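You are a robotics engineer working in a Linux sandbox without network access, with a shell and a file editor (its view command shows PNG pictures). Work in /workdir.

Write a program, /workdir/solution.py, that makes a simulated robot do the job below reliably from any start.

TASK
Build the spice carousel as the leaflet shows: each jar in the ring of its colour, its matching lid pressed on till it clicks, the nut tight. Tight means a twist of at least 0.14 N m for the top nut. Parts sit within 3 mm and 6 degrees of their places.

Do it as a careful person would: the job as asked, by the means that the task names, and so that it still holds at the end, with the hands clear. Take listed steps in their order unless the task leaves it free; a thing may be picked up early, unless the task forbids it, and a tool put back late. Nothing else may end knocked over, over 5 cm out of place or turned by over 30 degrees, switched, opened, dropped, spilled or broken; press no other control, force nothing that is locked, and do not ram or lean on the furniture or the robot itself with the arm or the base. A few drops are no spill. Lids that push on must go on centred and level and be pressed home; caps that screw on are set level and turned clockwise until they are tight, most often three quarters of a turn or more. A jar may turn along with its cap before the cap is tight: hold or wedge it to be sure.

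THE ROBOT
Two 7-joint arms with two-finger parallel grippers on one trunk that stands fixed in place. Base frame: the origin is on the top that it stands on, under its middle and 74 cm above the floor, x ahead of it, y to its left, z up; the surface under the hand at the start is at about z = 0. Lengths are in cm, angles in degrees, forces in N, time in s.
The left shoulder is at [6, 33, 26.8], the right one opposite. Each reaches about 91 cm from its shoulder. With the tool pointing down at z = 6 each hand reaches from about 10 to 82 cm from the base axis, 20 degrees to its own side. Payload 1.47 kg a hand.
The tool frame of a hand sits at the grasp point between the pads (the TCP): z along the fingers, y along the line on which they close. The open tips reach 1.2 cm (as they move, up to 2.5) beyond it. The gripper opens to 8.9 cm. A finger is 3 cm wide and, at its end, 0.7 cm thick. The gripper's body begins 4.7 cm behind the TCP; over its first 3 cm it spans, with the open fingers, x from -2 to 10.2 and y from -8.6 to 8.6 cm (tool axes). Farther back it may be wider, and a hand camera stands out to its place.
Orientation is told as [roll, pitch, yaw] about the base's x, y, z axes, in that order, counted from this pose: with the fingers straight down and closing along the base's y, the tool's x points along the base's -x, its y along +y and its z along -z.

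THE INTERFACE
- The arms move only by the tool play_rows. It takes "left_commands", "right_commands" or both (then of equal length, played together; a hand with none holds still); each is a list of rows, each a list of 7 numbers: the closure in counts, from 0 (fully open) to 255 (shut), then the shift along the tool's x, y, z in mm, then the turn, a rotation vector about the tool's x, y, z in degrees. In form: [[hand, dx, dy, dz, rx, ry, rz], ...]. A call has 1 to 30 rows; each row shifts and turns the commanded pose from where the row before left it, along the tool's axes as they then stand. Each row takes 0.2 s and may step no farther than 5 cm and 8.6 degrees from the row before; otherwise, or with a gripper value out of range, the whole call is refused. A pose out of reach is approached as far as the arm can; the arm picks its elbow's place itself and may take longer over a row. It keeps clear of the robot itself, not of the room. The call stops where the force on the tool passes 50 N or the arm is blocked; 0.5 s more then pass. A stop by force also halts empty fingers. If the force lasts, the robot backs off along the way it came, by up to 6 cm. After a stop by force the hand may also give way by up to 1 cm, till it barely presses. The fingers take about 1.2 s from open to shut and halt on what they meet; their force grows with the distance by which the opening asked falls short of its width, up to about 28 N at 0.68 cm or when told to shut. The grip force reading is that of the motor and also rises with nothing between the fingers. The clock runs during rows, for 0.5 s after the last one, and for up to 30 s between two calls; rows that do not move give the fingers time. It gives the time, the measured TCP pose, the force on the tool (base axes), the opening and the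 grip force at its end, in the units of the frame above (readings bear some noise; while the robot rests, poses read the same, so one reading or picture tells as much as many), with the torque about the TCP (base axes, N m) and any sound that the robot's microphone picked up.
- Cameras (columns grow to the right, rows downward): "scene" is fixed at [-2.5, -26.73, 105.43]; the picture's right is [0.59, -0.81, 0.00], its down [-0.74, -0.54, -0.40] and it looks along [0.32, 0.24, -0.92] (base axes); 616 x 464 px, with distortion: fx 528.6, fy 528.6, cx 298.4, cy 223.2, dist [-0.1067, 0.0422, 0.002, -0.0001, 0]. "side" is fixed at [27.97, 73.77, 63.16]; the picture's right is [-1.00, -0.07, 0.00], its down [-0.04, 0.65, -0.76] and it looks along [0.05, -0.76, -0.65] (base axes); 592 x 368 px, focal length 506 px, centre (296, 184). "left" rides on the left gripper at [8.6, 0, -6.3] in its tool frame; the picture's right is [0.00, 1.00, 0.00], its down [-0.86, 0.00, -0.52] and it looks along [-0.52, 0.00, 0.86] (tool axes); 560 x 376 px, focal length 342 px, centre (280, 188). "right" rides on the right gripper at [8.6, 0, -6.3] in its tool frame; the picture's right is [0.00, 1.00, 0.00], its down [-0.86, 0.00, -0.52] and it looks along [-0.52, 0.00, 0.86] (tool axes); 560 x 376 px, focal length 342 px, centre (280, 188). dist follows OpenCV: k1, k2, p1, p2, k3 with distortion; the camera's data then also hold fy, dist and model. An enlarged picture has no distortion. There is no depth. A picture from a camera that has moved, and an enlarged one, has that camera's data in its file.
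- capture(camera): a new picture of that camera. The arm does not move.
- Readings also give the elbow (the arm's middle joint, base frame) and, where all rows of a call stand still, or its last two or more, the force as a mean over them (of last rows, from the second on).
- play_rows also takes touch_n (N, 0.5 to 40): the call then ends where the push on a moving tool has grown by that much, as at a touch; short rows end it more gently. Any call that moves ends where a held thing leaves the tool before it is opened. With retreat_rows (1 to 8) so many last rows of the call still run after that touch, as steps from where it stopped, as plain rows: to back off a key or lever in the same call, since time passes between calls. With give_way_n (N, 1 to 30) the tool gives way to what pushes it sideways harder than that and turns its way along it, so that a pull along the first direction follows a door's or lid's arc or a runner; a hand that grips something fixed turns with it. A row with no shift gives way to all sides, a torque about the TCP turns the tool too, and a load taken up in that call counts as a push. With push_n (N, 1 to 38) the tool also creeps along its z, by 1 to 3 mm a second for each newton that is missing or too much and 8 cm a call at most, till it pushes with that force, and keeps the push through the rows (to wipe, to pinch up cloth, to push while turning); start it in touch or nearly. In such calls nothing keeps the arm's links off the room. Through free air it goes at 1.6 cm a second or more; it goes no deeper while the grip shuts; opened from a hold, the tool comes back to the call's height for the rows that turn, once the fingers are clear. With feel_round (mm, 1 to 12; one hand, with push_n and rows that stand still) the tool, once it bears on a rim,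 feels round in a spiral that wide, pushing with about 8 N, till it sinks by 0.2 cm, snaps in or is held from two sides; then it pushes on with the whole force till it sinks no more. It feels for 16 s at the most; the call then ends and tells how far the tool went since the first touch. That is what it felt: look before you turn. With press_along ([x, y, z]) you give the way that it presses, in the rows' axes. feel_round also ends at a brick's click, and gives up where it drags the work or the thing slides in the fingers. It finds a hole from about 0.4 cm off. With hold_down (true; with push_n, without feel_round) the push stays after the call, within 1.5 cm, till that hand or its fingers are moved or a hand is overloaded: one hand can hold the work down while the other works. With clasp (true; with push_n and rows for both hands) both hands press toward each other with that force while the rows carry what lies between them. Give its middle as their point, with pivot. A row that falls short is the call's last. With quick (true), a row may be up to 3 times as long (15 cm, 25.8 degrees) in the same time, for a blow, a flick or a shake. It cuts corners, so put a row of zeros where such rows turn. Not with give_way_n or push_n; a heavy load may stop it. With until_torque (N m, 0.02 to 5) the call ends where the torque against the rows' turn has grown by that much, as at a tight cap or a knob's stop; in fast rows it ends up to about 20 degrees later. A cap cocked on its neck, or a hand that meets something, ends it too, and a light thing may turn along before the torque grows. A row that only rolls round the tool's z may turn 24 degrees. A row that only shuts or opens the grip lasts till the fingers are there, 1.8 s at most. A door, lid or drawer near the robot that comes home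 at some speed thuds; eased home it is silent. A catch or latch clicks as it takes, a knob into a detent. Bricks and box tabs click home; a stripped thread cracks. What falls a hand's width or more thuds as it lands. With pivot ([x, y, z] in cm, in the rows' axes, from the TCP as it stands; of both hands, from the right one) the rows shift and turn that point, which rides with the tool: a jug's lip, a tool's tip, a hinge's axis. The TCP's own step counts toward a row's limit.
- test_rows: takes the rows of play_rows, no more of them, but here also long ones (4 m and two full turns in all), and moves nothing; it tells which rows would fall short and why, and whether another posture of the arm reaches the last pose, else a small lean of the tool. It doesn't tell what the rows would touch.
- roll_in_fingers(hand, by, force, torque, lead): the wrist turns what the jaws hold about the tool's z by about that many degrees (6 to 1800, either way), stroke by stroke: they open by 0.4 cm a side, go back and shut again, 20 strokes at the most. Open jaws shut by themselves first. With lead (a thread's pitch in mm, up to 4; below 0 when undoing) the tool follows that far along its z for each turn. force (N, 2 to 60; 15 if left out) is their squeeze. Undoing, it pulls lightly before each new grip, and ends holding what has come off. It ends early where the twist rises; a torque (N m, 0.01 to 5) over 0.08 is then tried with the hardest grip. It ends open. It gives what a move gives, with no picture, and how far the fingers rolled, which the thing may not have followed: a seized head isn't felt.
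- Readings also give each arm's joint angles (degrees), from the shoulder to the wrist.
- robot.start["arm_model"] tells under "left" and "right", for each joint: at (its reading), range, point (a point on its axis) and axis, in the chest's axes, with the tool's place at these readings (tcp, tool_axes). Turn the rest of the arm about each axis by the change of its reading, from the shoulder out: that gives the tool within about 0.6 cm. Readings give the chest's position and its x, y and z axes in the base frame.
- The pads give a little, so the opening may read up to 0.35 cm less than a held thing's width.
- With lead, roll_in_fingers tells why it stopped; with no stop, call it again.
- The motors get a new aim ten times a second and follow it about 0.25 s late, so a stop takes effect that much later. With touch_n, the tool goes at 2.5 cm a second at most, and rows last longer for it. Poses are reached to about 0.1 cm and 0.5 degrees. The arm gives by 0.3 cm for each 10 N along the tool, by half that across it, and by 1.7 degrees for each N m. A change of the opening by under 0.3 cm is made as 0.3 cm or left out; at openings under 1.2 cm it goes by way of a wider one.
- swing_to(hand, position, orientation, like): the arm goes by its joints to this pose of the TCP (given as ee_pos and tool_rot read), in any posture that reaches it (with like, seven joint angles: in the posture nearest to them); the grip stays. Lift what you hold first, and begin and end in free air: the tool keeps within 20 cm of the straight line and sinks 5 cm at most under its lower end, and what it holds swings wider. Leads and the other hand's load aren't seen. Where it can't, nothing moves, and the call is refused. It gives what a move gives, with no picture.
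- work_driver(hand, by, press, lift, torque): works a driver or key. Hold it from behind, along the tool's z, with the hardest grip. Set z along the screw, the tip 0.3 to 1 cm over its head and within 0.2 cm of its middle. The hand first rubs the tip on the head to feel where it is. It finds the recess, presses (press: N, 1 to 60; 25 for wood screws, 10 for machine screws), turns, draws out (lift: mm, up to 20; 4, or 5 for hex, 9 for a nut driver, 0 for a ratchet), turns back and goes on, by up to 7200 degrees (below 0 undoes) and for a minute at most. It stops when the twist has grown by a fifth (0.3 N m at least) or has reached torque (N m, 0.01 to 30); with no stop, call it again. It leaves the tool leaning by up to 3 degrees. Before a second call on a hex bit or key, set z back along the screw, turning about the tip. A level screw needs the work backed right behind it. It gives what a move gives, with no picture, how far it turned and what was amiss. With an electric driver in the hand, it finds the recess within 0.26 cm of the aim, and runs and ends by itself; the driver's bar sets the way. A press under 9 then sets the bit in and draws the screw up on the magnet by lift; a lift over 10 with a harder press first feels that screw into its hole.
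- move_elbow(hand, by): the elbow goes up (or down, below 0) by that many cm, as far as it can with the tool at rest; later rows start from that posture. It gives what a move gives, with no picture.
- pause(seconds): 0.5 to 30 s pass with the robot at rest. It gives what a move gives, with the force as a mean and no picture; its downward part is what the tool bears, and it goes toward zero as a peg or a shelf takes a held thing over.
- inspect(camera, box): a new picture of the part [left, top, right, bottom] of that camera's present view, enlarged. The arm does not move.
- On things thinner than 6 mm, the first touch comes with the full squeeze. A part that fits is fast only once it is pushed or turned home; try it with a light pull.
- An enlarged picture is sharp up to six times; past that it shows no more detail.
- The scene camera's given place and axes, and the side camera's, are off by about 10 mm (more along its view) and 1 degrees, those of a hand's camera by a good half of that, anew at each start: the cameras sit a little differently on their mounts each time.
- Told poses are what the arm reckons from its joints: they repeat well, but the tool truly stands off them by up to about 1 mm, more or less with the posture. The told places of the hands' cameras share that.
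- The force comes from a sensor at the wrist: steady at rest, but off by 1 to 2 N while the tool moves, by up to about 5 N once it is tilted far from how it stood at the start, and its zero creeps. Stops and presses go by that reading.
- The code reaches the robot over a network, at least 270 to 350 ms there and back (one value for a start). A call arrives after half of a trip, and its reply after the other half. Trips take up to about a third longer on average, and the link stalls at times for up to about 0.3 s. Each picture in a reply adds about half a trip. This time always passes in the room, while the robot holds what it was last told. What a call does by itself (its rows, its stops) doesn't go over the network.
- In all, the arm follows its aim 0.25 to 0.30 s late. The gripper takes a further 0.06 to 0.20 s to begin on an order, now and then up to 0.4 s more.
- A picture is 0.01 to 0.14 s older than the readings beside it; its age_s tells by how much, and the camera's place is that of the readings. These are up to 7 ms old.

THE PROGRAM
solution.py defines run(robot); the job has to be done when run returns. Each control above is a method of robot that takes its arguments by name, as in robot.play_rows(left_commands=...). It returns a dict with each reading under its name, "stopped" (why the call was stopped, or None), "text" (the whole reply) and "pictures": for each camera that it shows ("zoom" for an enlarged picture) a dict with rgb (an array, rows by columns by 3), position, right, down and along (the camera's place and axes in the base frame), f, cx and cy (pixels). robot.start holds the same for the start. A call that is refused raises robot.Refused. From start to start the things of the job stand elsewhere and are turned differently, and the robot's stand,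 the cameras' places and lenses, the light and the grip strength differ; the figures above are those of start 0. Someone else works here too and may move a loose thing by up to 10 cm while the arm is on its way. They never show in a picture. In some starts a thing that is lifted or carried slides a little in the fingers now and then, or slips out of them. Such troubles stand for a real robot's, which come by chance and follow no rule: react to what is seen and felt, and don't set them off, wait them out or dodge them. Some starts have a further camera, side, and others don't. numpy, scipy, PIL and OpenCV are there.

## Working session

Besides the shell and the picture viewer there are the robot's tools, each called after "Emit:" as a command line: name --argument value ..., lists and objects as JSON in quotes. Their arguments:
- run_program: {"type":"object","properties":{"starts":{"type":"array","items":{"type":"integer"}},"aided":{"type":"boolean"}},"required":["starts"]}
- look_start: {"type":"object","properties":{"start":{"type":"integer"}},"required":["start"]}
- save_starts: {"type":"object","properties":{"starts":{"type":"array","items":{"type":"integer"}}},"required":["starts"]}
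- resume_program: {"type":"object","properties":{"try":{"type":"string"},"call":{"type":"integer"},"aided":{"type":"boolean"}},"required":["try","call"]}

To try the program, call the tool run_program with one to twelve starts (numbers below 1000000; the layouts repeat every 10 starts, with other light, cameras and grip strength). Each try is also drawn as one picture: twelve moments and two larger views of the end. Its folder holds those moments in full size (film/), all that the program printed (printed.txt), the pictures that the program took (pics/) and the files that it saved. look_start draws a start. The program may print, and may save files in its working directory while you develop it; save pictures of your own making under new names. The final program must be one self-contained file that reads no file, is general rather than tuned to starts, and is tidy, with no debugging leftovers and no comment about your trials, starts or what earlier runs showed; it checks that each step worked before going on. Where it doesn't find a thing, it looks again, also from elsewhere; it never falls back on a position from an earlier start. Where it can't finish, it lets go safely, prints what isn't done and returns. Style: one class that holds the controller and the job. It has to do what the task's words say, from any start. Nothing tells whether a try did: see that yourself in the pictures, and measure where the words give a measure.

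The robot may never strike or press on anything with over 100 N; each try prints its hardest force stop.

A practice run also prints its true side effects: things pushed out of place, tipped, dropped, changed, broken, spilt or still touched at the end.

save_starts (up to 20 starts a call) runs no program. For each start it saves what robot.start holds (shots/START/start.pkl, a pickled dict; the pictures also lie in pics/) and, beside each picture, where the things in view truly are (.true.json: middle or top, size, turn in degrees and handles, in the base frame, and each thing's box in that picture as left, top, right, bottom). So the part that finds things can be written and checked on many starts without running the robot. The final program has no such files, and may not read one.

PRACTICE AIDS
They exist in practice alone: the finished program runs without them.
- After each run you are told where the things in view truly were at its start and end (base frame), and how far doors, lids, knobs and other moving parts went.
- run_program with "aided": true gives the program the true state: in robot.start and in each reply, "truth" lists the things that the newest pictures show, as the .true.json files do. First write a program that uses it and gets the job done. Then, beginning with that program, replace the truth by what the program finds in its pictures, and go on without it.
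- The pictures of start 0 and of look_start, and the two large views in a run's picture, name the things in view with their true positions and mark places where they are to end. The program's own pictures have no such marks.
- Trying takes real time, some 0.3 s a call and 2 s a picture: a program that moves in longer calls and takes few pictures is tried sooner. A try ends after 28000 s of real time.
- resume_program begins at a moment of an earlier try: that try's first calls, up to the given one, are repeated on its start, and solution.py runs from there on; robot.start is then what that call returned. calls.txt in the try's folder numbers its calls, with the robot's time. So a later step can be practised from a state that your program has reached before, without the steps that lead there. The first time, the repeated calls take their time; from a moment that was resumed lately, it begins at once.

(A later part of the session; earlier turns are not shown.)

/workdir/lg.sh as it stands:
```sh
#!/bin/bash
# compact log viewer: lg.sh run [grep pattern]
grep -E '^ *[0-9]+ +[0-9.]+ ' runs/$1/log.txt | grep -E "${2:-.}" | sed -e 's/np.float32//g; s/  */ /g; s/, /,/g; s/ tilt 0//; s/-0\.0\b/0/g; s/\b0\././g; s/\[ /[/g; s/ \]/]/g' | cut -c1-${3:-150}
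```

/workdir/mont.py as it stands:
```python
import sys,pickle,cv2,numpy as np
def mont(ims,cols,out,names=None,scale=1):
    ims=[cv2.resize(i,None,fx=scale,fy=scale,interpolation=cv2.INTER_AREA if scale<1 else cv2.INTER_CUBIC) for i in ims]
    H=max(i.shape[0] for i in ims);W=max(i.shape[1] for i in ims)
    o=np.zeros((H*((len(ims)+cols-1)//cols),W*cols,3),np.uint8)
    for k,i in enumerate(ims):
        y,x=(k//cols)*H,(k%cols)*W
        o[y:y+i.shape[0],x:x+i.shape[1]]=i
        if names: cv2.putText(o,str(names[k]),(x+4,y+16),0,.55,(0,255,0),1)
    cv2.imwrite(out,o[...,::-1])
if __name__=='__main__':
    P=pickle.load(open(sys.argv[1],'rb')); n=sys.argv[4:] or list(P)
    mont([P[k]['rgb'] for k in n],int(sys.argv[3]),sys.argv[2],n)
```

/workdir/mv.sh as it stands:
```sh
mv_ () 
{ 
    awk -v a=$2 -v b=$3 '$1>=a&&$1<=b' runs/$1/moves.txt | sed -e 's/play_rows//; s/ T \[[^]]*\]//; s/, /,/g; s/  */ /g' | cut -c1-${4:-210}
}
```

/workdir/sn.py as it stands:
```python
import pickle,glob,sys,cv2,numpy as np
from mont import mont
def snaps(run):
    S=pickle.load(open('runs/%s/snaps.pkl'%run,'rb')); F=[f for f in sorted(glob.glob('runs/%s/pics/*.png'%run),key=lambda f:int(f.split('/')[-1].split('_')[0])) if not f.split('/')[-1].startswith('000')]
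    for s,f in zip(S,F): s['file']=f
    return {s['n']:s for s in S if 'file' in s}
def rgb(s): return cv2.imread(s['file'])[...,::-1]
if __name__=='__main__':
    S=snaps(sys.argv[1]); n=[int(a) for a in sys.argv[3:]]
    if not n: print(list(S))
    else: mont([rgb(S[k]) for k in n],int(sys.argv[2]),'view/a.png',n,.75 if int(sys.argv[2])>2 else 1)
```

Emit:
run_program --starts '[62,63,64,65,66,67,68,69,70,71,52,55]' --aided true

```text
start 62: the program ran to its end; ended at 1382 s after 617 calls; force stops 0; side effects: none; picture: runs/025_start62/film.png
truly, at the start (base frame, cm): carousel foot middle [36.2, -11.8, 8.4], turned 98.0 degrees; thrust washer middle [18.3, -32.5, 0.9], turned -96.0 degrees; spice turntable middle [32.9, -42.3, 2.4], turned -96.0 degrees; bamboo sleeve middle [17.0, -40.6, 4.6], turned -96.0 degrees; cayenne jar middle [36.4, 7.1, 4.4], turned -90.0 degrees; mace jar middle [28.8, 14.7, 4.4], turned -90.0 degrees; turmeric jar middle [42.8, 0.3, 4.0], turned 64.0 degrees; thyme jar middle [12.8, 9.2, 4.0], turned 36.0 degrees; poppy jar middle [28.8, 7.1, 4.4], turned -90.0 degrees; sumac jar middle [44.0, 14.7, 4.4], turned -90.0 degrees; nigella jar middle [21.4, 10.6, 4.4], turned -19.0 degrees; sesame jar middle [37.1, 13.6, 4.4], turned 125.0 degrees; top nut middle [16.2, -48.0, 2.2], turned -96.0 degrees; red jar lid middle [28.8, 22.3, 1.2], turned -90.0 degrees; orange jar lid middle [44.0, 29.9, 1.2], turned -90.0 degrees; yellow jar lid middle [35.3, 22.9, 1.2], turned -157.0 degrees
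truly, at the end (base frame, cm): carousel foot middle [36.2, -11.8, 8.4], turned 98.0 degrees; thrust washer middle [36.2, -11.8, 2.3], turned -77.0 degrees; spice turntable middle [36.2, -11.8, 4.8], turned -97.0 degrees; bamboo sleeve middle [36.2, -11.8, 11.0], turned -102.0 degrees; cayenne jar middle [28.0, -10.8, 7.6], turned -98.0 degrees; mace jar middle [29.7, -17.0, 7.6], turned -48.0 degrees; turmeric jar middle [35.1, -20.1, 7.6], turned 151.0 degrees; thyme jar middle [41.4, -18.4, 7.6], turned 39.0 degrees; poppy jar middle [44.5, -12.9, 7.6], turned -74.0 degrees; sumac jar middle [42.7, -6.7, 7.6], turned -46.0 degrees; nigella jar middle [37.2, -3.7, 7.6], turned 20.0 degrees; sesame jar middle [31.1, -5.3, 7.6], turned 72.0 degrees; top nut middle [36.2, -11.8, 17.1], turned -91.0 degrees; red jar lid middle [28.0, -10.8, 11.4], turned -83.0 degrees; orange jar lid middle [29.7, -17.0, 11.4], turned -6.0 degrees; yellow jar lid middle [35.1, -20.1, 11.4], turned -117.0 degrees
Trying again, as the nut is not where it was.
Trying again, as the yellow jar slipped out of the fingers.
The carousel is built.

start 63: the program ran to its end; ended at 1359 s after 637 calls; force stops 0; side effects: none; picture: runs/025_start63/film.png
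truly, at the start (base frame, cm): carousel foot middle [39.1, -1.8, 8.4], turned -59.0 degrees; thrust washer middle [23.4, -30.8, 0.9], turned -164.0 degrees; spice turntable middle [40.0, -32.8, 2.4], turned -92.0 degrees; bamboo sleeve middle [13.8, -21.0, 4.2], turned -137.0 degrees; cayenne jar middle [41.4, 17.1, 4.4], turned -90.0 degrees; mace jar middle [33.8, 24.7, 4.4], turned -90.0 degrees; turmeric jar middle [50.1, 17.8, 4.4], turned 171.0 degrees; thyme jar middle [25.9, 19.6, 4.4], turned 120.0 degrees; poppy jar middle [33.8, 17.1, 4.4], turned -90.0 degrees; sumac jar middle [49.0, 24.7, 4.4], turned -90.0 degrees; nigella jar middle [16.0, 17.9, 4.0], turned 111.0 degrees; sesame jar middle [42.8, 25.2, 4.4], turned -75.0 degrees; top nut middle [23.7, -39.6, 2.2], turned -92.0 degrees; red jar lid middle [33.8, 32.3, 1.2], turned -90.0 degrees; orange jar lid middle [49.0, 39.9, 1.2], turned -90.0 degrees; yellow jar lid middle [41.4, 32.3, 1.2], turned -90.0 degrees
truly, at the end (base frame, cm): carousel foot middle [39.2, -1.8, 8.4], turned -59.0 degrees; thrust washer middle [39.2, -1.8, 2.3], turned -176.0 degrees; spice turntable middle [39.1, -1.8, 4.8], turned -132.0 degrees; bamboo sleeve middle [39.1, -1.8, 11.0], turned -131.0 degrees; cayenne jar middle [33.1, 3.7, 7.6], turned -24.0 degrees; mace jar middle [30.9, -2.2, 7.6], turned -150.0 degrees; turmeric jar middle [33.6, -8.0, 7.6], turned -155.0 degrees; thyme jar middle [39.6, -10.2, 7.6], turned 151.0 degrees; poppy jar middle [45.3, -7.5, 7.6], turned -44.0 degrees; sumac jar middle [47.5, -1.5, 7.6], turned 174.0 degrees; nigella jar middle [44.8, 4.2, 7.6], turned 152.0 degrees; sesame jar middle [38.8, 6.4, 7.6], turned -119.0 degrees; top nut middle [39.2, -1.8, 17.1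], turned -89.0 degrees; red jar lid middle [33.1, 3.7, 11.4], turned -74.0 degrees; orange jar lid middle [30.9, -2.2, 11.4], turned -132.0 degrees; yellow jar lid middle [33.6, -8.0, 11.4], turned 154.0 degrees
Trying again, as the fingers missed the orange lid.
Trying again, as the blue lid is not where it was.
Trying again, as the green lid has been moved.
Trying again, as the black lid is not where it was.
The carousel is built.

start 64: the program ran to its end; ended at 1198 s after 515 calls; force stops 0; side effects: none; picture: runs/025_start64/film.png
truly, at the start (base frame, cm): carousel foot middle [41.4, -14.3, 8.4], turned 84.0 degrees; thrust washer middle [23.2, -33.9, 0.9], turned -67.0 degrees; spice turntable middle [40.0, -37.5, 2.4], turned -88.0 degrees; bamboo sleeve middle [16.0, -34.3, 4.2], turned 135.0 degrees; cayenne jar middle [41.4, 7.1, 4.4], turned -90.0 degrees; mace jar middle [31.7, 0.6, 4.0], turned 3.0 degrees; turmeric jar middle [49.0, 7.1, 4.4], turned -90.0 degrees; thyme jar middle [10.8, 4.8, 4.0], turned 125.0 degrees; poppy jar middle [35.4, 11.0, 4.4], turned -173.0 degrees; sumac jar middle [49.0, 14.7, 4.4], turned -90.0 degrees; nigella jar middle [11.0, 12.6, 4.0], turned 39.0 degrees; sesame jar middle [41.4, 14.7, 4.4], turned -90.0 degrees; top nut middle [24.2, -45.5, 2.2], turned -88.0 degrees; red jar lid middle [33.8, 22.3, 1.2], turned -90.0 degrees; orange jar lid middle [49.0, 29.9, 1.2], turned -90.0 degrees; yellow jar lid middle [41.4, 22.3, 1.2], turned -90.0 degrees
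truly, at the end (base frame, cm): carousel foot middle [41.4, -14.4, 8.4], turned 84.0 degrees; thrust washer middle [41.4, -14.4, 2.3], turned -73.0 degrees; spice turntable middle [41.4, -14.4, 4.8], turned -89.0 degrees; bamboo sleeve middle [41.4, -14.4, 11.0], turned 130.0 degrees; cayenne jar middle [33.1, -14.5, 7.6], turned -76.0 degrees; mace jar middle [35.7, -20.3, 7.6], turned -54.0 degrees; turmeric jar middle [41.5, -22.8, 7.6], turned -49.0 degrees; thyme jar middle [47.3, -20.3, 7.6], turned -137.0 degrees; poppy jar middle [49.8, -14.4, 7.6], turned -133.0 degrees; sumac jar middle [47.2, -8.6, 7.6], turned 119.0 degrees; nigella jar middle [41.2, -6.1, 7.6], turned 82.0 degrees; sesame jar middle [35.5, -8.7, 7.6], turned -18.0 degrees; top nut middle [41.4, -14.4, 17.1], turned -81.0 degrees; red jar lid middle [33.1, -14.5, 11.4], turned 126.0 degrees; orange jar lid middle [35.7, -20.3, 11.4], turned -2.0 degrees; yellow jar lid middle [41.5, -22.8, 11.4], turned -54.0 degrees
The carousel is built.

start 65: the program ran to its end; ended at 1164 s after 527 calls; force stops 0; side effects: none; picture: runs/025_start65/film.png
truly, at the start (base frame, cm): carousel foot middle [37.8, -8.6, 8.4], turned 170.0 degrees; thrust washer middle [22.5, -32.9, 0.9], turned -92.0 degrees; spice turntable middle [37.8, -41.8, 2.4], turned -92.0 degrees; bamboo sleeve middle [21.7, -39.6, 4.6], turned -81.0 degrees; cayenne jar middle [41.4, 7.1, 4.4], turned -90.0 degrees; mace jar middle [33.0, 15.8, 4.4], turned -155.0 degrees; turmeric jar middle [49.1, 5.5, 4.4], turned -87.0 degrees; thyme jar middle [25.9, 6.4, 4.4], turned 1.0 degrees; poppy jar middle [32.2, 7.6, 4.4], turned 178.0 degrees; sumac jar middle [48.8, 12.0, 4.4], turned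 -26.0 degrees; nigella jar middle [17.7, 17.7, 4.0], turned -95.0 degrees; sesame jar middle [41.4, 14.7, 4.4], turned -90.0 degrees; top nut middle [21.5, -48.6, 2.2], turned -92.0 degrees; red jar lid middle [33.8, 22.3, 1.2], turned -90.0 degrees; orange jar lid middle [49.0, 29.9, 1.2], turned -90.0 degrees; yellow jar lid middle [42.4, 22.2, 1.2], turned 125.0 degrees
truly, at the end (base frame, cm): carousel foot middle [37.8, -8.6, 8.4], turned 170.0 degrees; thrust washer middle [37.8, -8.6, 2.3], turned -94.0 degrees; spice turntable middle [37.8, -8.6, 4.8], turned -90.0 degrees; bamboo sleeve middle [37.8, -8.6, 11.0], turned -81.0 degrees; cayenne jar middle [29.6, -8.6, 7.6], turned -95.0 degrees; mace jar middle [32.0, -14.5, 7.6], turned 100.0 degrees; turmeric jar middle [37.9, -17.0, 7.6], turned -41.0 degrees; thyme jar middle [43.7, -14.5, 7.6], turned 25.0 degrees; poppy jar middle [46.2, -8.6, 7.6], turned -137.0 degrees; sumac jar middle [43.8, -2.7, 7.6], turned -171.0 degrees; nigella jar middle [37.9, -0.4, 7.6], turned -49.0 degrees; sesame jar middle [32.0, -2.8, 7.6], turned -141.0 degrees; top nut middle [37.8, -8.6, 17.1], turned -90.0 degrees; red jar lid middle [29.6, -8.6, 11.4], turned -104.0 degrees; orange jar lid middle [32.0, -14.5, 11.4], turned 1.0 degrees; yellow jar lid middle [37.9, -17.0, 11.4], turned 135.0 degrees
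Trying again, as the orange jar is not where it was.
The carousel is built.

start 66: the program ran to its end; ended at 1246 s after 549 calls; force stops 0; side effects: none; picture: runs/025_start66/film.png
truly, at the start (base frame, cm): carousel foot middle [41.8, -14.2, 8.4], turned -176.0 degrees; thrust washer middle [16.2, -26.6, 0.5], turned -52.0 degrees; spice turntable middle [41.4, -38.0, 2.4], turned -90.0 degrees; bamboo sleeve middle [15.1, -40.3, 4.2], turned -13.0 degrees; cayenne jar middle [43.0, 0.5, 4.0], turned 72.0 degrees; mace jar middle [28.3, 0.5, 4.0], turned 49.0 degrees; turmeric jar middle [49.0, 7.1, 4.4], turned -90.0 degrees; thyme jar middle [30.0, 21.4, 4.4], turned 83.0 degrees; poppy jar middle [32.8, 14.5, 4.4], turned 51.0 degrees; sumac jar middle [49.0, 14.7, 4.4], turned -90.0 degrees; nigella jar middle [15.7, 8.1, 4.0], turned -29.0 degrees; sesame jar middle [40.0, 9.1, 4.4], turned 101.0 degrees; top nut middle [25.4, -45.5, 2.2], turned -90.0 degrees; red jar lid middle [37.0, 23.1, 1.2], turned 1.0 degrees; orange jar lid middle [49.0, 29.9, 1.2], turned -90.0 degrees; yellow jar lid middle [42.2, 15.7, 1.2], turned -86.0 degrees
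truly, at the end (base frame, cm): carousel foot middle [41.7, -14.1, 8.4], turned -175.0 degrees; thrust washer middle [41.7, -14.2, 2.3], turned -50.0 degrees; spice turntable middle [41.8, -14.2, 4.8], turned -86.0 degrees; bamboo sleeve middle [41.8, -14.2, 11.0], turned -13.0 degrees; cayenne jar middle [33.4, -14.7, 7.6], turned 47.0 degrees; mace jar middle [36.4, -20.5, 7.6], turned 91.0 degrees; turmeric jar middle [42.3, -22.5, 7.6], turned 6.0 degrees; thyme jar middle [48.0, -19.7, 7.6], turned 129.0 degrees; poppy jar middle [50.1, -13.6, 7.6], turned 91.0 degrees; sumac jar middle [47.3, -7.9, 7.6], turned 140.0 degrees; nigella jar middle [41.2, -6.0, 7.6], turned 16.0 degrees; sesame jar middle [35.6, -8.7, 7.6], turned 117.0 degrees; top nut middle [41.7, -14.1, 17.1], turned -84.0 degrees; red jar lid middle [33.4, -14.7, 11.4], turned -59.0 degrees; orange jar lid middle [36.4, -20.5, 11.4], turned -29.0 degrees; yellow jar lid middle [42.3, -22.5, 11.4], turned -40.0 degrees
Trying again, as the white jar is not where it was.
The carousel is built.

start 67: the program ran to its end; ended at 1180 s after 507 calls; force stops 0; side effects: none; picture: runs/025_start67/film.png
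truly, at the start (base frame, cm): carousel foot middle [32.2, -10.3, 8.4], turned 124.0 degrees; thrust washer middle [25.2, -33.5, 0.9], turned 77.0 degrees; spice turntable middle [41.4, -38.0, 2.4], turned -90.0 degrees; bamboo sleeve middle [14.7, -28.1, 4.2], turned 140.0 degrees; cayenne jar middle [41.4, 7.1, 4.4], turned -90.0 degrees; mace jar middle [33.8, 14.7, 4.4], turned -90.0 degrees; turmeric jar middle [49.0, 7.1, 4.4], turned -90.0 degrees; thyme jar middle [25.9, 22.3, 4.4], turned 47.0 degrees; poppy jar middle [34.5, 5.6, 4.4], turned -152.0 degrees; sumac jar middle [49.0, 14.7, 4.4], turned -90.0 degrees; nigella jar middle [12.1, 5.3, 4.0], turned 57.0 degrees; sesame jar middle [41.4, 14.7, 4.4], turned -90.0 degrees; top nut middle [25.4, -45.5, 2.2], turned -90.0 degrees; red jar lid middle [33.8, 22.3, 1.2], turned -90.0 degrees; orange jar lid middle [49.0, 29.9, 1.2], turned -90.0 degrees; yellow jar lid middle [41.4, 22.3, 1.2], turned -90.0 degrees
truly, at the end (base frame, cm): carousel foot middle [32.2, -10.3, 8.4], turned 124.0 degrees; thrust washer middle [32.2, -10.3, 2.3], turned 77.0 degrees; spice turntable middle [32.2, -10.4, 4.8], turned -97.0 degrees; bamboo sleeve middle [32.2, -10.3, 11.0], turned 138.0 degrees; cayenne jar middle [24.0, -9.3, 7.6], turned -95.0 degrees; mace jar middle [25.6, -15.4, 7.6], turned -49.0 degrees; turmeric jar middle [31.1, -18.6, 7.6], turned -47.0 degrees; thyme jar middle [37.3, -17.0, 7.6], turned 92.0 degrees; poppy jar middle [40.5, -11.5, 7.6], turned 93.0 degrees; sumac jar middle [38.9, -5.4, 7.6], turned -55.0 degrees; nigella jar middle [33.3, -2.2, 7.6], turned 105.0 degrees; sesame jar middle [27.2, -3.8, 7.6], turned -19.0 degrees; top nut middle [32.2, -10.3, 17.1], turned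 -84.0 degrees; red jar lid middle [24.0, -9.3, 11.4], turned 180.0 degrees; orange jar lid middle [25.6, -15.4, 11.4], turned -39.0 degrees; yellow jar lid middle [31.1, -18.6, 11.4], turned -56.0 degrees
The carousel is built.

start 68: the program ran to its end; ended at 1194 s after 525 calls; force stops 0; side effects: none; picture: runs/025_start68/film.png
truly, at the start (base frame, cm): carousel foot middle [34.8, -13.8, 8.4], turned 57.0 degrees; thrust washer middle [25.3, -31.4, 0.9], turned -89.0 degrees; spice turntable middle [41.1, -39.3, 2.4], turned -89.0 degrees; bamboo sleeve middle [24.4, -42.6, 4.6], turned 174.0 degrees; cayenne jar middle [41.4, 7.1, 4.4], turned -90.0 degrees; mace jar middle [35.3, 13.5, 4.4], turned 18.0 degrees; turmeric jar middle [38.2, 0.5, 4.0], turned -163.0 degrees; thyme jar middle [28.4, 15.3, 4.4], turned 88.0 degrees; poppy jar middle [33.8, 7.1, 4.4], turned -90.0 degrees; sumac jar middle [49.0, 14.7, 4.4], turned -90.0 degrees; nigella jar middle [15.0, 7.2, 4.0], turned -121.0 degrees; sesame jar middle [41.4, 14.7, 4.4], turned -90.0 degrees; top nut middle [25.2, -47.1, 2.2], turned -89.0 degrees; red jar lid middle [37.9, 23.9, 1.2], turned 91.0 degrees; orange jar lid middle [49.0, 29.9, 1.2], turned -90.0 degrees; yellow jar lid middle [47.1, 21.5, 1.2], turned -124.0 degrees
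truly, at the end (base frame, cm): carousel foot middle [34.8, -13.9, 8.4], turned 56.0 degrees; thrust washer middle [34.8, -13.9, 2.3], turned -90.0 degrees; spice turntable middle [34.8, -13.9, 4.8], turned -83.0 degrees; bamboo sleeve middle [34.9, -13.9, 11.0], turned 177.0 degrees; cayenne jar middle [26.7, -15.0, 7.6], turned -87.0 degrees; mace jar middle [29.9, -20.5, 7.6], turned 68.0 degrees; turmeric jar middle [35.9, -22.2, 7.6], turned -115.0 degrees; thyme jar middle [41.4, -19.1, 7.6], turned 136.0 degrees; poppy jar middle [43.1, -12.8, 7.6], turned 137.0 degrees; sumac jar middle [40.0, -7.4, 7.6], turned -50.0 degrees; nigella jar middle [33.7, -5.8, 7.6], turned -73.0 degrees; sesame jar middle [28.3, -8.9, 7.6], turned 163.0 degrees; top nut middle [34.8, -13.9, 17.1], turned -85.0 degrees; red jar lid middle [26.7, -15.0, 11.4], turned 93.0 degrees; orange jar lid middle [29.9, -20.5, 11.4], turned -21.0 degrees; yellow jar lid middle [35.9, -22.2, 11.4], turned -78.0 degrees
The carousel is built.

start 69: the program ran to its end; ended at 1204 s after 531 calls; force stops 0; side effects: none; picture: runs/025_start69/film.png
truly, at the start (base frame, cm): carousel foot middle [34.5, -13.2, 8.4], turned 85.0 degrees; thrust washer middle [23.8, -35.0, 0.9], turned -121.0 degrees; spice turntable middle [40.8, -42.4, 2.4], turned -88.0 degrees; bamboo sleeve middle [27.1, -45.2, 4.6], turned -85.0 degrees; cayenne jar middle [48.4, -4.4, 4.0], turned 148.0 degrees; mace jar middle [33.8, 9.7, 4.4], turned -90.0 degrees; turmeric jar middle [49.4, 3.2, 4.4], turned -120.0 degrees; thyme jar middle [9.1, 10.6, 4.0], turned -104.0 degrees; poppy jar middle [36.6, 2.5, 4.4], turned -141.0 degrees; sumac jar middle [49.0, 9.7, 4.4], turned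 -90.0 degrees; nigella jar middle [15.9, 0.8, 4.0], turned 76.0 degrees; sesame jar middle [42.5, 11.7, 4.4], turned -103.0 degrees; top nut middle [25.2, -50.6, 2.2], turned -88.0 degrees; red jar lid middle [33.8, 17.3, 1.2], turned -90.0 degrees; orange jar lid middle [49.0, 24.9, 1.2], turned -90.0 degrees; yellow jar lid middle [41.3, 18.4, 1.2], turned -170.0 degrees
truly, at the end (base frame, cm): carousel foot middle [34.4, -13.4, 8.4], turned 82.0 degrees; thrust washer middle [34.4, -13.5, 2.3], turned -133.0 degrees; spice turntable middle [34.5, -13.5, 4.8], turned -75.0 degrees; bamboo sleeve middle [34.5, -13.4, 11.0], turned -59.0 degrees; cayenne jar middle [26.5, -15.7, 7.6], turned 155.0 degrees; mace jar middle [30.3, -20.7, 7.6], turned -48.0 degrees; turmeric jar middle [36.6, -21.6, 7.6], turned -78.0 degrees; thyme jar middle [41.7, -17.7, 7.6], turned -46.0 degrees; poppy jar middle [42.5, -11.4, 7.6], turned 80.0 degrees; sumac jar middle [38.7, -6.3, 7.6], turned -26.0 degrees; nigella jar middle [32.4, -5.5, 7.6], turned 89.0 degrees; sesame jar middle [27.3, -9.4, 7.6], turned -154.0 degrees; top nut middle [34.4, -13.4, 17.1], turned -88.0 degrees; red jar lid middle [26.5, -15.7, 11.4], turned -96.0 degrees; orange jar lid middle [30.3, -20.7, 11.4], turned -12.0 degrees; yellow jar lid middle [36.6, -21.6, 11.4], turned -126.0 degrees
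Trying again, as the sleeve slipped out of the fingers.
The carousel is built.

start 70: the program ran to its end; ended at 1202 s after 512 calls; force stops 0; side effects: none; picture: runs/025_start70/film.png
truly, at the start (base frame, cm): carousel foot middle [39.9, -11.7, 8.4], turned -7.0 degrees; thrust washer middle [24.8, -33.3, 0.9], turned 152.0 degrees; spice turntable middle [41.4, -38.0, 2.4], turned -90.0 degrees; bamboo sleeve middle [16.9, -37.0, 4.2], turned 164.0 degrees; cayenne jar middle [42.0, 15.4, 4.4], turned 90.0 degrees; mace jar middle [33.8, 14.7, 4.4], turned -90.0 degrees; turmeric jar middle [49.5, 5.5, 4.4], turned -97.0 degrees; thyme jar middle [9.4, 23.6, 4.0], turned -93.0 degrees; poppy jar middle [34.8, 7.9, 4.4], turned 1.0 degrees; sumac jar middle [49.9, 11.7, 4.4], turned 83.0 degrees; nigella jar middle [13.3, 4.9, 4.0], turned -7.0 degrees; sesame jar middle [33.8, 0.4, 4.0], turned 113.0 degrees; top nut middle [25.4, -45.5, 2.2], turned -90.0 degrees; red jar lid middle [33.8, 22.3, 1.2], turned -90.0 degrees; orange jar lid middle [49.0, 29.9, 1.2], turned -90.0 degrees; yellow jar lid middle [41.4, 22.3, 1.2], turned -90.0 degrees
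truly, at the end (base frame, cm): thrust washer middle [39.9, -11.8, 2.3], turned 152.0 degrees; spice turntable middle [39.9, -11.8, 4.8], turned -90.0 degrees; bamboo sleeve middle [39.9, -11.8, 11.0], turned 160.0 degrees; cayenne jar middle [31.6, -11.9, 7.6], turned 97.0 degrees; mace jar middle [34.1, -17.8, 7.6], turned -55.0 degrees; turmeric jar middle [39.9, -20.2, 7.6], turned -47.0 degrees; thyme jar middle [45.8, -17.7, 7.6], turned -30.0 degrees; poppy jar middle [48.3, -11.8, 7.6], turned 42.0 degrees; sumac jar middle [45.8, -6.0, 7.6], turned -54.0 degrees; nigella jar middle [39.8, -3.6, 7.6], turned 35.0 degrees; sesame jar middle [34.1, -6.0, 7.6], turned 179.0 degrees; top nut middle [39.8, -11.8, 17.1], turned -83.0 degrees; red jar lid middle [31.6, -11.9, 11.4], turned -167.0 degrees; orange jar lid middle [34.1, -17.8, 11.4], turned -32.0 degrees; yellow jar lid middle [39.9, -20.2, 11.4], turned -42.0 degrees; green jar lid middle [45.8, -17.7, 11.4], turned -61.0 degrees
The carousel is built.

start 71: the program ran to its end; ended at 1233 s after 563 calls; force stops 0; side effects: none; picture: runs/025_start71/film.png
truly, at the start (base frame, cm): carousel foot middle [34.9, -15.0, 8.4], turned 111.0 degrees; thrust washer middle [7.6, -44.8, 0.5], turned -179.0 degrees; spice turntable middle [36.4, -43.0, 2.4], turned -90.0 degrees; bamboo sleeve middle [19.2, -41.7, 4.6], turned -106.0 degrees; cayenne jar middle [36.4, 2.1, 4.4], turned -90.0 degrees; mace jar middle [28.8, 9.7, 4.4], turned -90.0 degrees; turmeric jar middle [44.0, 2.1, 4.4], turned -90.0 degrees; thyme jar middle [20.7, 12.7, 4.4], turned 156.0 degrees; poppy jar middle [28.8, 2.1, 4.4], turned -90.0 degrees; sumac jar middle [44.0, 9.7, 4.4], turned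 -90.0 degrees; nigella jar middle [9.9, 11.2, 4.0], turned 5.0 degrees; sesame jar middle [36.4, 9.7, 4.4], turned -90.0 degrees; top nut middle [20.4, -50.5, 2.2], turned -90.0 degrees; red jar lid middle [28.8, 17.3, 1.2], turned -90.0 degrees; orange jar lid middle [44.0, 24.9, 1.2], turned -90.0 degrees; yellow jar lid middle [36.4, 17.3, 1.2], turned -90.0 degrees
truly, at the end (base frame, cm): carousel foot middle [34.9, -15.0, 8.4], turned 111.0 degrees; thrust washer middle [34.9, -15.1, 2.3], turned -119.0 degrees; spice turntable middle [34.9, -15.1, 4.8], turned -91.0 degrees; bamboo sleeve middle [34.9, -15.1, 11.0], turned -112.0 degrees; cayenne jar middle [26.7, -15.0, 7.6], turned -100.0 degrees; mace jar middle [29.0, -20.9, 7.6], turned -44.0 degrees; turmeric jar middle [34.8, -23.5, 7.6], turned -44.0 degrees; thyme jar middle [40.7, -21.1, 7.6], turned -151.0 degrees; poppy jar middle [43.3, -15.2, 7.6], turned -50.0 degrees; sumac jar middle [40.9, -9.4, 7.6], turned 137.0 degrees; nigella jar middle [35.1, -6.9, 7.6], turned 48.0 degrees; sesame jar middle [29.2, -9.2, 7.6], turned -141.0 degrees; top nut middle [34.9, -15.0, 17.1], turned -84.0 degrees; red jar lid middle [26.7, -15.0, 11.4], turned -43.0 degrees; orange jar lid middle [29.0, -20.9, 11.4], turned -34.0 degrees; yellow jar lid middle [34.8, -23.5, 11.4], turned -75.0 degrees
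Trying again, as the washer slipped out of the fingers.
The carousel is built.

start 52: the program ran to its end; ended at 1238 s after 531 calls; force stops 0; side effects: none; picture: runs/025_start52/film.png
truly, at the start (base frame, cm): carousel foot middle [36.2, -11.8, 8.4], turned 98.0 degrees; thrust washer middle [18.3, -32.5, 0.9], turned -96.0 degrees; spice turntable middle [32.9, -42.3, 2.4], turned -96.0 degrees; bamboo sleeve middle [17.0, -40.6, 4.6], turned -96.0 degrees; cayenne jar middle [36.4, 7.1, 4.4], turned -90.0 degrees; mace jar middle [28.8, 14.7, 4.4], turned -90.0 degrees; turmeric jar middle [42.8, 0.3, 4.0], turned 64.0 degrees; thyme jar middle [12.8, 9.2, 4.0], turned 36.0 degrees; poppy jar middle [28.8, 7.1, 4.4], turned -90.0 degrees; sumac jar middle [44.0, 14.7, 4.4], turned -90.0 degrees; nigella jar middle [21.4, 10.6, 4.4], turned -19.0 degrees; sesame jar middle [37.1, 13.6, 4.4], turned 125.0 degrees; top nut middle [16.2, -48.0, 2.2], turned -96.0 degrees; red jar lid middle [28.8, 22.3, 1.2], turned -90.0 degrees; orange jar lid middle [44.0, 29.9, 1.2], turned -90.0 degrees; yellow jar lid middle [35.3, 22.9, 1.2], turned -157.0 degrees
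truly, at the end (base frame, cm): carousel foot middle [36.2, -11.6, 8.4], turned 99.0 degrees; thrust washer middle [36.2, -11.7, 2.3], turned -81.0 degrees; spice turntable middle [36.2, -11.7, 4.8], turned -118.0 degrees; bamboo sleeve middle [36.2, -11.7, 11.0], turned -98.0 degrees; cayenne jar middle [28.9, -7.9, 7.6], turned -117.0 degrees; mace jar middle [28.4, -14.1, 7.6], turned -70.0 degrees; turmeric jar middle [32.4, -19.1, 7.6], turned -71.0 degrees; thyme jar middle [38.7, -19.7, 7.6], turned 90.0 degrees; poppy jar middle [43.7, -15.5, 7.6], turned -41.0 degrees; sumac jar middle [44.2, -9.2, 7.6], turned -84.0 degrees; nigella jar middle [40.1, -4.4, 7.6], turned -119.0 degrees; sesame jar middle [33.7, -3.8, 7.6], turned 77.0 degrees; top nut middle [36.2, -11.6, 17.1], turned -86.0 degrees; red jar lid middle [28.9, -7.9, 11.4], turned -103.0 degrees; orange jar lid middle [28.4, -14.1, 11.4], turned -32.0 degrees; yellow jar lid middle [32.4, -19.1, 11.4], turned -109.0 degrees
The carousel is built.

start 55: the program ran to its end; ended at 1127 s after 502 calls; force stops 0; side effects: none; picture: runs/025_start55/film.png
truly, at the start (base frame, cm): carousel foot middle [37.8, -8.6, 8.4], turned 170.0 degrees; thrust washer middle [22.5, -32.9, 0.9], turned -92.0 degrees; spice turntable middle [37.8, -41.8, 2.4], turned -92.0 degrees; bamboo sleeve middle [21.6, -39.6, 4.6], turned -81.0 degrees; cayenne jar middle [41.4, 7.1, 4.4], turned -90.0 degrees; mace jar middle [33.0, 15.8, 4.4], turned -155.0 degrees; turmeric jar middle [49.1, 5.5, 4.4], turned -87.0 degrees; thyme jar middle [25.9, 6.4, 4.4], turned 1.0 degrees; poppy jar middle [32.2, 7.6, 4.4], turned 178.0 degrees; sumac jar middle [48.8, 12.0, 4.4], turned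 -26.0 degrees; nigella jar middle [17.7, 17.7, 4.0], turned -95.0 degrees; sesame jar middle [41.4, 14.7, 4.4], turned -90.0 degrees; top nut middle [21.4, -48.6, 2.2], turned -92.0 degrees; red jar lid middle [33.8, 22.3, 1.2], turned -90.0 degrees; orange jar lid middle [49.0, 29.9, 1.2], turned -90.0 degrees; yellow jar lid middle [42.4, 22.2, 1.2], turned 125.0 degrees
truly, at the end (base frame, cm): carousel foot middle [37.8, -8.6, 8.4], turned 169.0 degrees; spice turntable middle [37.8, -8.7, 4.8], turned -85.0 degrees; bamboo sleeve middle [37.8, -8.7, 11.0], turned -82.0 degrees; cayenne jar middle [29.6, -9.5, 7.6], turned -86.0 degrees; mace jar middle [32.5, -15.1, 7.6], turned -102.0 degrees; turmeric jar middle [38.6, -17.0, 7.6], turned -40.0 degrees; thyme jar middle [44.3, -14.0, 7.6], turned 29.0 degrees; poppy jar middle [46.2, -7.9, 7.6], turned -137.0 degrees; sumac jar middle [43.2, -2.2, 7.6], turned -166.0 degrees; nigella jar middle [37.1, -0.5, 7.6], turned -52.0 degrees; sesame jar middle [31.5, -3.4, 7.6], turned -14.0 degrees; top nut middle [37.8, -8.6, 17.1], turned -81.0 degrees; red jar lid middle [29.6, -9.5, 11.4], turned -163.0 degrees; orange jar lid middle [32.5, -15.1, 11.4], turned 4.0 degrees; yellow jar lid middle [38.6, -17.0, 11.4], turned 143.0 degrees; green jar lid middle [44.3, -14.0, 11.4], turned -104.0 degrees
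The carousel is built.
```

```bash
cd /workdir; cp -r src src_v6; for r in 62 63 65 66 69 71; do echo "== $r"; ./lg.sh 025_start$r 'TROUBLE|WATCH|leant|found|review lost|thud' 120; done; for r in 52 55 62 63 64 65 66 67 68 69 70 71; do echo -n "$r: $(./lg.sh 025_start$r '  ?feel' | wc -l)f $(./lg.sh 025_start$r 'press (30|38|45)' | awk '{printf "%s%s ",$4,substr($5,1,1)}'); "; done
```

```text
== 62
 139 280.3 TROUBLE the nut is not where it was
 146 288.3 found nut m .00 [16.3 -48.03 .42] d lean [.0,0] yaw -.2 err [.1,-.03,-.03] 
 243 636.9 TROUBLE the yellow jar slipped out of the fingers
 251 646.8 found yellow jar m .00 [16.22 -9.74 -.06] d lean [.0,0] yaw 1.9 err [.02,.06,-.03] 
== 63
 371 869.7 TROUBLE the fingers missed the orange lid
 376 876.8 WATCH orange lid [49.0,39.9,1.2] -> [46.4,37.3,1.2]
 376 876.8 WATCH yellow lid [41.4,32.3,1.2] -> [41.9,32.0,1.2]
 386 888.8 review lost orange lid
 393 897.1 found orange lid m .00 [46.57 37.2 .42] d lean [.0,0] yaw -13.2 err [.17,-.1,.02] 
 419 948.3 TROUBLE the blue lid is not where it was
 426 958.0 found blue lid m .00 [49.6 31.76 .38] d lean [0,.0] yaw 23.7 
 466 1026.5 TROUBLE the green lid has been moved
 506 1100.0 TROUBLE the black lid is not where it was
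 513 1110.2 found black lid m .00 [42.17 39.51 .38] d lean [0,0] yaw -8.9 
== 65
 171 486.6 WATCH orange jar [33.0,15.8,4.4] -> [26.6,13.9,4.4]
 171 486.6 TROUBLE the orange jar is not where it was
 179 497.0 found orange jar m .00 [26.46 13.77 .45] d lean [.0,0] yaw 25.3 err [-.14,-.13,.08] 
== 66
 298 731.2 WATCH white jar [40.0,9.1,4.4] -> [30.2,9.8,4.4]
 298 731.2 TROUBLE the white jar is not where it was
 306 740.8 found white jar m .00 [30.31 9.92 .42] d lean [0,0] yaw -15.4 err [.11,.12,.05] 
== 69
 106 206.8 TROUBLE the sleeve slipped out of the fingers
 114 216.0 found sleeve m .00 [26.96 -44.87 .43] d lean [0,0] yaw -18.1 err [-.14,.03,.05] 
== 71
 73 148.4 TROUBLE the washer slipped out of the fingers
 78 154.6 WATCH washer [15.7,-10.2,.5] -> [16.1,-9.8,.5]
 81 158.3 found washer m .00 [16.16 -9.71 .02] d lean [.0,.0] yaw 21.4 err [.06,.09,.02] 
52: 2f ; 55: 1f 30T ; 62: 1f 30T ; 63: 2f ; 64: 1f 30T 30T 30T ; 65: 0f ; 66: 1f 30T ; 67: 0f ; 68: 3f 30T 30T ; 69: 0f 30T ; 70: 1f ; 71: 0f ; 
```

```bash
cd /workdir; . ./mv.sh; n=$(./lg.sh 025_start69 'TROUBLE' | awk '{print $1}'); ./lg.sh 025_start69 . 150 | awk -v n=$n '$1>=n-14 && $1<=n+32' | grep -v test: | head -24; mv_ 025_start69 $((n-3)) $((n+2)) 230; echo; n=$(./lg.sh 025_start63 'TROUBLE' | head -1| awk '{print $1}'); ./lg.sh 025_start63 . 130 | awk -v n=$n '$1>=n-10' | grep -E 'PICK|sight|TROUBLE|found' | head -32
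```

```text
 93 184.3 carousel turntable m .82 [34.44 -13.25 2.82] d [. -.01 -.06] lean [0,.0] yaw 17.3 err [-.06,-.05,.02] 
 94 184.3 PICK sleeve right sleeve None 0 -130 rise .0 cost .0 [26.96 -45.15 .44]
 97 189.8 sight sleeve m .92 [27.07 -45.27 .44] d [.12 -.12 .] lean [0,.0] yaw -25.7 err [-.03,-.07,.06] [.97]
 100 196.4 sight sleeve m .91 [27.07 -45.27 .41] d [-. . -.03] lean [0,.0] yaw -25.7 err [-.03,-.07,.04] [.91]
 104 203.0 BRING sleeve 0 -130 [34.44 -13.24 6.8]
 105 205.1 >> ['stopped in row 5 (right hand): the held thing left the tool; the commanded pose is now the measured one']
 106 206.8 TROUBLE the sleeve slipped out of the fingers
 114 216.0 found sleeve m .00 [26.96 -44.87 .43] d lean [0,0] yaw -18.1 err [-.14,.03,.05] 
 118 222.8 carousel turntable m .89 [34.43 -13.15 2.77] d [-.01 .1 -.05] lean [.0,0] yaw 17.3 err [-.07,.05,-.03] 
 121 226.7 carousel turntable m .83 [34.4 -13.17 2.77] d [-.02 -.01 -.] lean [.0,0] yaw 17.3 err [-.09,.03,-.03] 
 129 235.8 PICK sleeve right sleeve None 0 -250 rise .0 cost .0 [26.96 -44.87 .43]
 132 240.7 sight sleeve m .91 [26.87 -44.87 .41] d [-.09 -. -.02] lean [.0,0] yaw -18.1 err [-.23,.03,.03] [.93]
 135 247.3 sight sleeve m .92 [26.86 -44.86 .36] d [-.01 .02 -.05] lean [.0,0] yaw -18.2 err [-.24,.04,-.01] [.88]
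 103 203.0 right 2 {} [27.09,-45.33,10.11] [0.0,0.1,-130.1] F [0.0,0.2,-0.5] op 2.51 11.9 J [-16,-37,-18,170,-15,46,-70] []
 105 205.1 right 17 {} [27.12,-45.32,21.78] [0.3,0.1,-130.2] F [-0.3,0.2,0.4] op 0.0 17.4 J [-15,-49,-13,157,-10,72,-70] ['stopped in row 5 (right hand): the held thing left the tool; the commanded pose is now the measured one']
 106 206.8 right 1 {} [27.13,-45.31,21.77] [0.2,0.1,-130.1] F [0.0,0.2,-0.2] op 4.0 0.0 J [-15,-49,-13,157,-10,72,-70] []
 107 207.9 right 1 {} [27.1,-45.3,22.49] [0.2,0.1,-130.1] F [-0.1,0.1,-0.3] op 4.0 0.0 J [-15,-49,-13,156,-10,73,-70] []
 108 209.8 right 1 {} [27.1,-45.31,22.5] [0.2,0.1,-130.1] F [0.0,0.1,-0.2] op 8.87 0.1 J [-15,-49,-13,156,-10,73,-70] []

 362 847.8 PICK orange lid left lid None 0 44 rise .0 cost 1.5 [49.19 39.89 .41]
 365 853.5 sight orange lid m .82 [49.12 39.85 .41] d [-.07 -.04 -.] lean [0,0] yaw -2.2 err [.12,-.05,.01] [.98]
 368 860.7 sight orange lid m .95 [49.1 39.85 .4] d [-.02 -. -.01] lean [.0,0] yaw -2.2 err [.1,-.05,.0] [.98]
 371 869.7 TROUBLE the fingers missed the orange lid
 393 897.1 found orange lid m .00 [46.57 37.2 .42] d lean [.0,0] yaw -13.2 err [.17,-.1,.02] 
 394 897.1 PICK orange lid left lid None 0 116 rise .0 cost 1.4 [46.57 37.2 .42]
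 397 903.9 sight orange lid m .74 [46.56 37.24 .41] d [-.01 .04 -.] lean [.0,0] yaw -13.2 err [.16,-.06,.01] [.98]
 400 910.2 sight orange lid m .91 [46.57 37.2 .4] d [.01 -.04 -.01] lean [.0,.0] yaw -13.2 err [.17,-.1,0] [.98]
 416 942.6 PICK yellow lid left lid None 0 59 rise .0 cost .0 [41.57 32.26 .39]
 419 948.3 sight yellow lid m .82 [42.01 31.95 .39] d [.44 -.32 -.] lean [.0,0] yaw -17.4 err [.11,-.05,-.01] [.99]
 419 948.3 TROUBLE the blue lid is not where it was
 426 958.0 found blue lid m .00 [49.6 31.76 .38] d lean [0,.0] yaw 23.7 
 441 975.8 PICK yellow lid left lid None 0 218 rise .0 cost .0 [42.01 31.95 .39]
 444 980.1 sight yellow lid m .84 [42. 31.92 .39] d [-.01 -.03 -.] lean [.0,0] yaw -17.4 err [.1,-.08,-.01] [.99]
 447 986.5 sight yellow lid m .98 [42.01 31.94 .4] d [.01 .02 .01] lean [.0,0] yaw -17.4 err [.11,-.06,.0] [.98]
 463 1020.2 PICK green lid left lid None 0 144 rise .35 cost 2.7 [26.34 39.85 .34]
 466 1026.5 sight green lid m .84 [26.96 39.83 .35] d [.61 -.02 .] lean [.0,0] yaw -24.4 [.97]
 466 1026.5 TROUBLE the green lid has been moved
 481 1047.6 PICK green lid left lid None 0 228 rise .0 cost 1.0 [26.96 39.83 .35]
 484 1052.4 sight green lid m .88 [26.96 39.81 .35] d [. -.02 .] lean [.0,0] yaw -24.5 [.98]
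 487 1059.0 sight green lid m .93 [26.95 39.85 .35] d [-.01 .04 -.] lean [.0,0] yaw -24.6 [.98]
 503 1092.2 PICK blue lid left lid None 0 18 rise .0 cost .7 [49.6 31.76 .38]
 506 1100.0 sight blue lid m .98 [49.63 31.77 .38] d [.02 .01 .] lean [.0,0] yaw 23.7 [.97]
 506 1100.0 TROUBLE the black lid is not where it was
 513 1110.2 found black lid m .00 [42.17 39.51 .38] d lean [0,0] yaw -8.9 
 528 1129.7 PICK blue lid left lid None 0 18 rise .0 cost .9 [49.63 31.77 .38]
 531 1138.3 sight blue lid m .98 [49.61 31.79 .39] d [-.02 .02 .] lean [.0,0] yaw 23.7 [.97]
 534 1144.7 sight blue lid m 1.00 [49.6 31.78 .38] d [-.01 -.01 -.01] lean [.0,.0] yaw 23.6 [.96]
 550 1178.0 PICK purple lid left lid None -20 177 rise .0 cost 5.3 [18.86 32.23 -.05]
 553 1185.2 sight purple lid m 1.00 [18.85 32.22 -.04] d [-.02 -.01 .01] lean [.0,0] yaw -21.5 [.97]
 556 1192.1 sight purple lid m .98 [18.86 32.23 -.03] d [.01 .01 .01] lean [.0,.0] yaw -21.5 [.97]
 569 1222.6 PICK purple lid left lid None 0 142 rise .0 cost .9 [16. .58 .]
```

```bash
cd /workdir; . ./mv.sh; ./lg.sh 025_start62 'nut|black lid' 150 | head -12; mv_ 025_start63 369 372 200; python3 sn.py 025_start62 2 $(./lg.sh 025_start62 'sight nut' | head -3 | awk '{print $1}')
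```

```text
 32 55.0 nut [16.38 -48. .38] 3 err [.18,.0,-.07]
 32 55.0 black lid [36.29 29.8 .36] 5 
 136 274.7 PICK nut right nut None 0 -200 rise .0 cost 3.5 [16.38 -48. .38]
 139 280.3 sight nut m .64 [16.24 -48.01 .39] d [-.13 -.01 .01] lean [.0,.0] yaw -22.8 err [.04,-.01,-.06] []
 139 280.3 TROUBLE the nut is not where it was
 146 288.3 found nut m .00 [16.3 -48.03 .42] d lean [.0,0] yaw -.2 err [.1,-.03,-.03] 
 161 309.1 PICK nut right nut None 0 -201 rise .0 cost 3.7 [16.3 -48.03 .42]
 164 314.8 sight nut m .67 [16.27 -48.01 .43] d [-.03 .02 .01] lean [.0,.0] yaw -.1 err [.07,-.01,-.02] []
 167 321.4 sight nut m .70 [16.27 -48.01 .43] d [. . -.] lean [.0,0] yaw 0 err [.07,-.01,-.02] [.42]
 171 330.1 BRING nut 0 -200 [36.14 -11.72 16.15]
 173 335.8 held nut m .82 off [-.09 .02 3.43] d [-.03 .03 .1] lean [.7,-.3] op 3.51 err [-.07,.11,-.15]
 175 338.1 held nut m .76 off [-.1 -.05 3.44] d [-.01 -.07 .01] lean [-.6,0] op 3.51 err [-.09,.12,-.15] tilt 1
 369 866.1 left 20 {'touch_n': 4} [49.14,39.78,2.87] [-0.1,-0.1,44.3] F [0.3,0.5,0.2] op 5.82 0.0 J [33,20,-40,135,25,32,-163] []
 370 867.9 left 1 {} [49.11,39.83,2.88] [-0.1,-0.1,44.4] F [0.4,0.5,0.1] op 0.0 21.9 J [33,20,-40,135,25,32,-163] []
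 371 869.7 left 1 {} [49.15,39.78,2.89] [-0.2,-0.1,44.3] F [0.9,-0.4,-0.3] op 5.79 0.0 J [33,20,-40,135,25,32,-163] []
 372 871.7 left 5 {} [49.05,39.86,22.49] [-0.2,-0.1,44.4] F [0.5,0.5,-0.1] op 5.79 0.0 J [43,-10,-50,124,-8,62,-138] []
```

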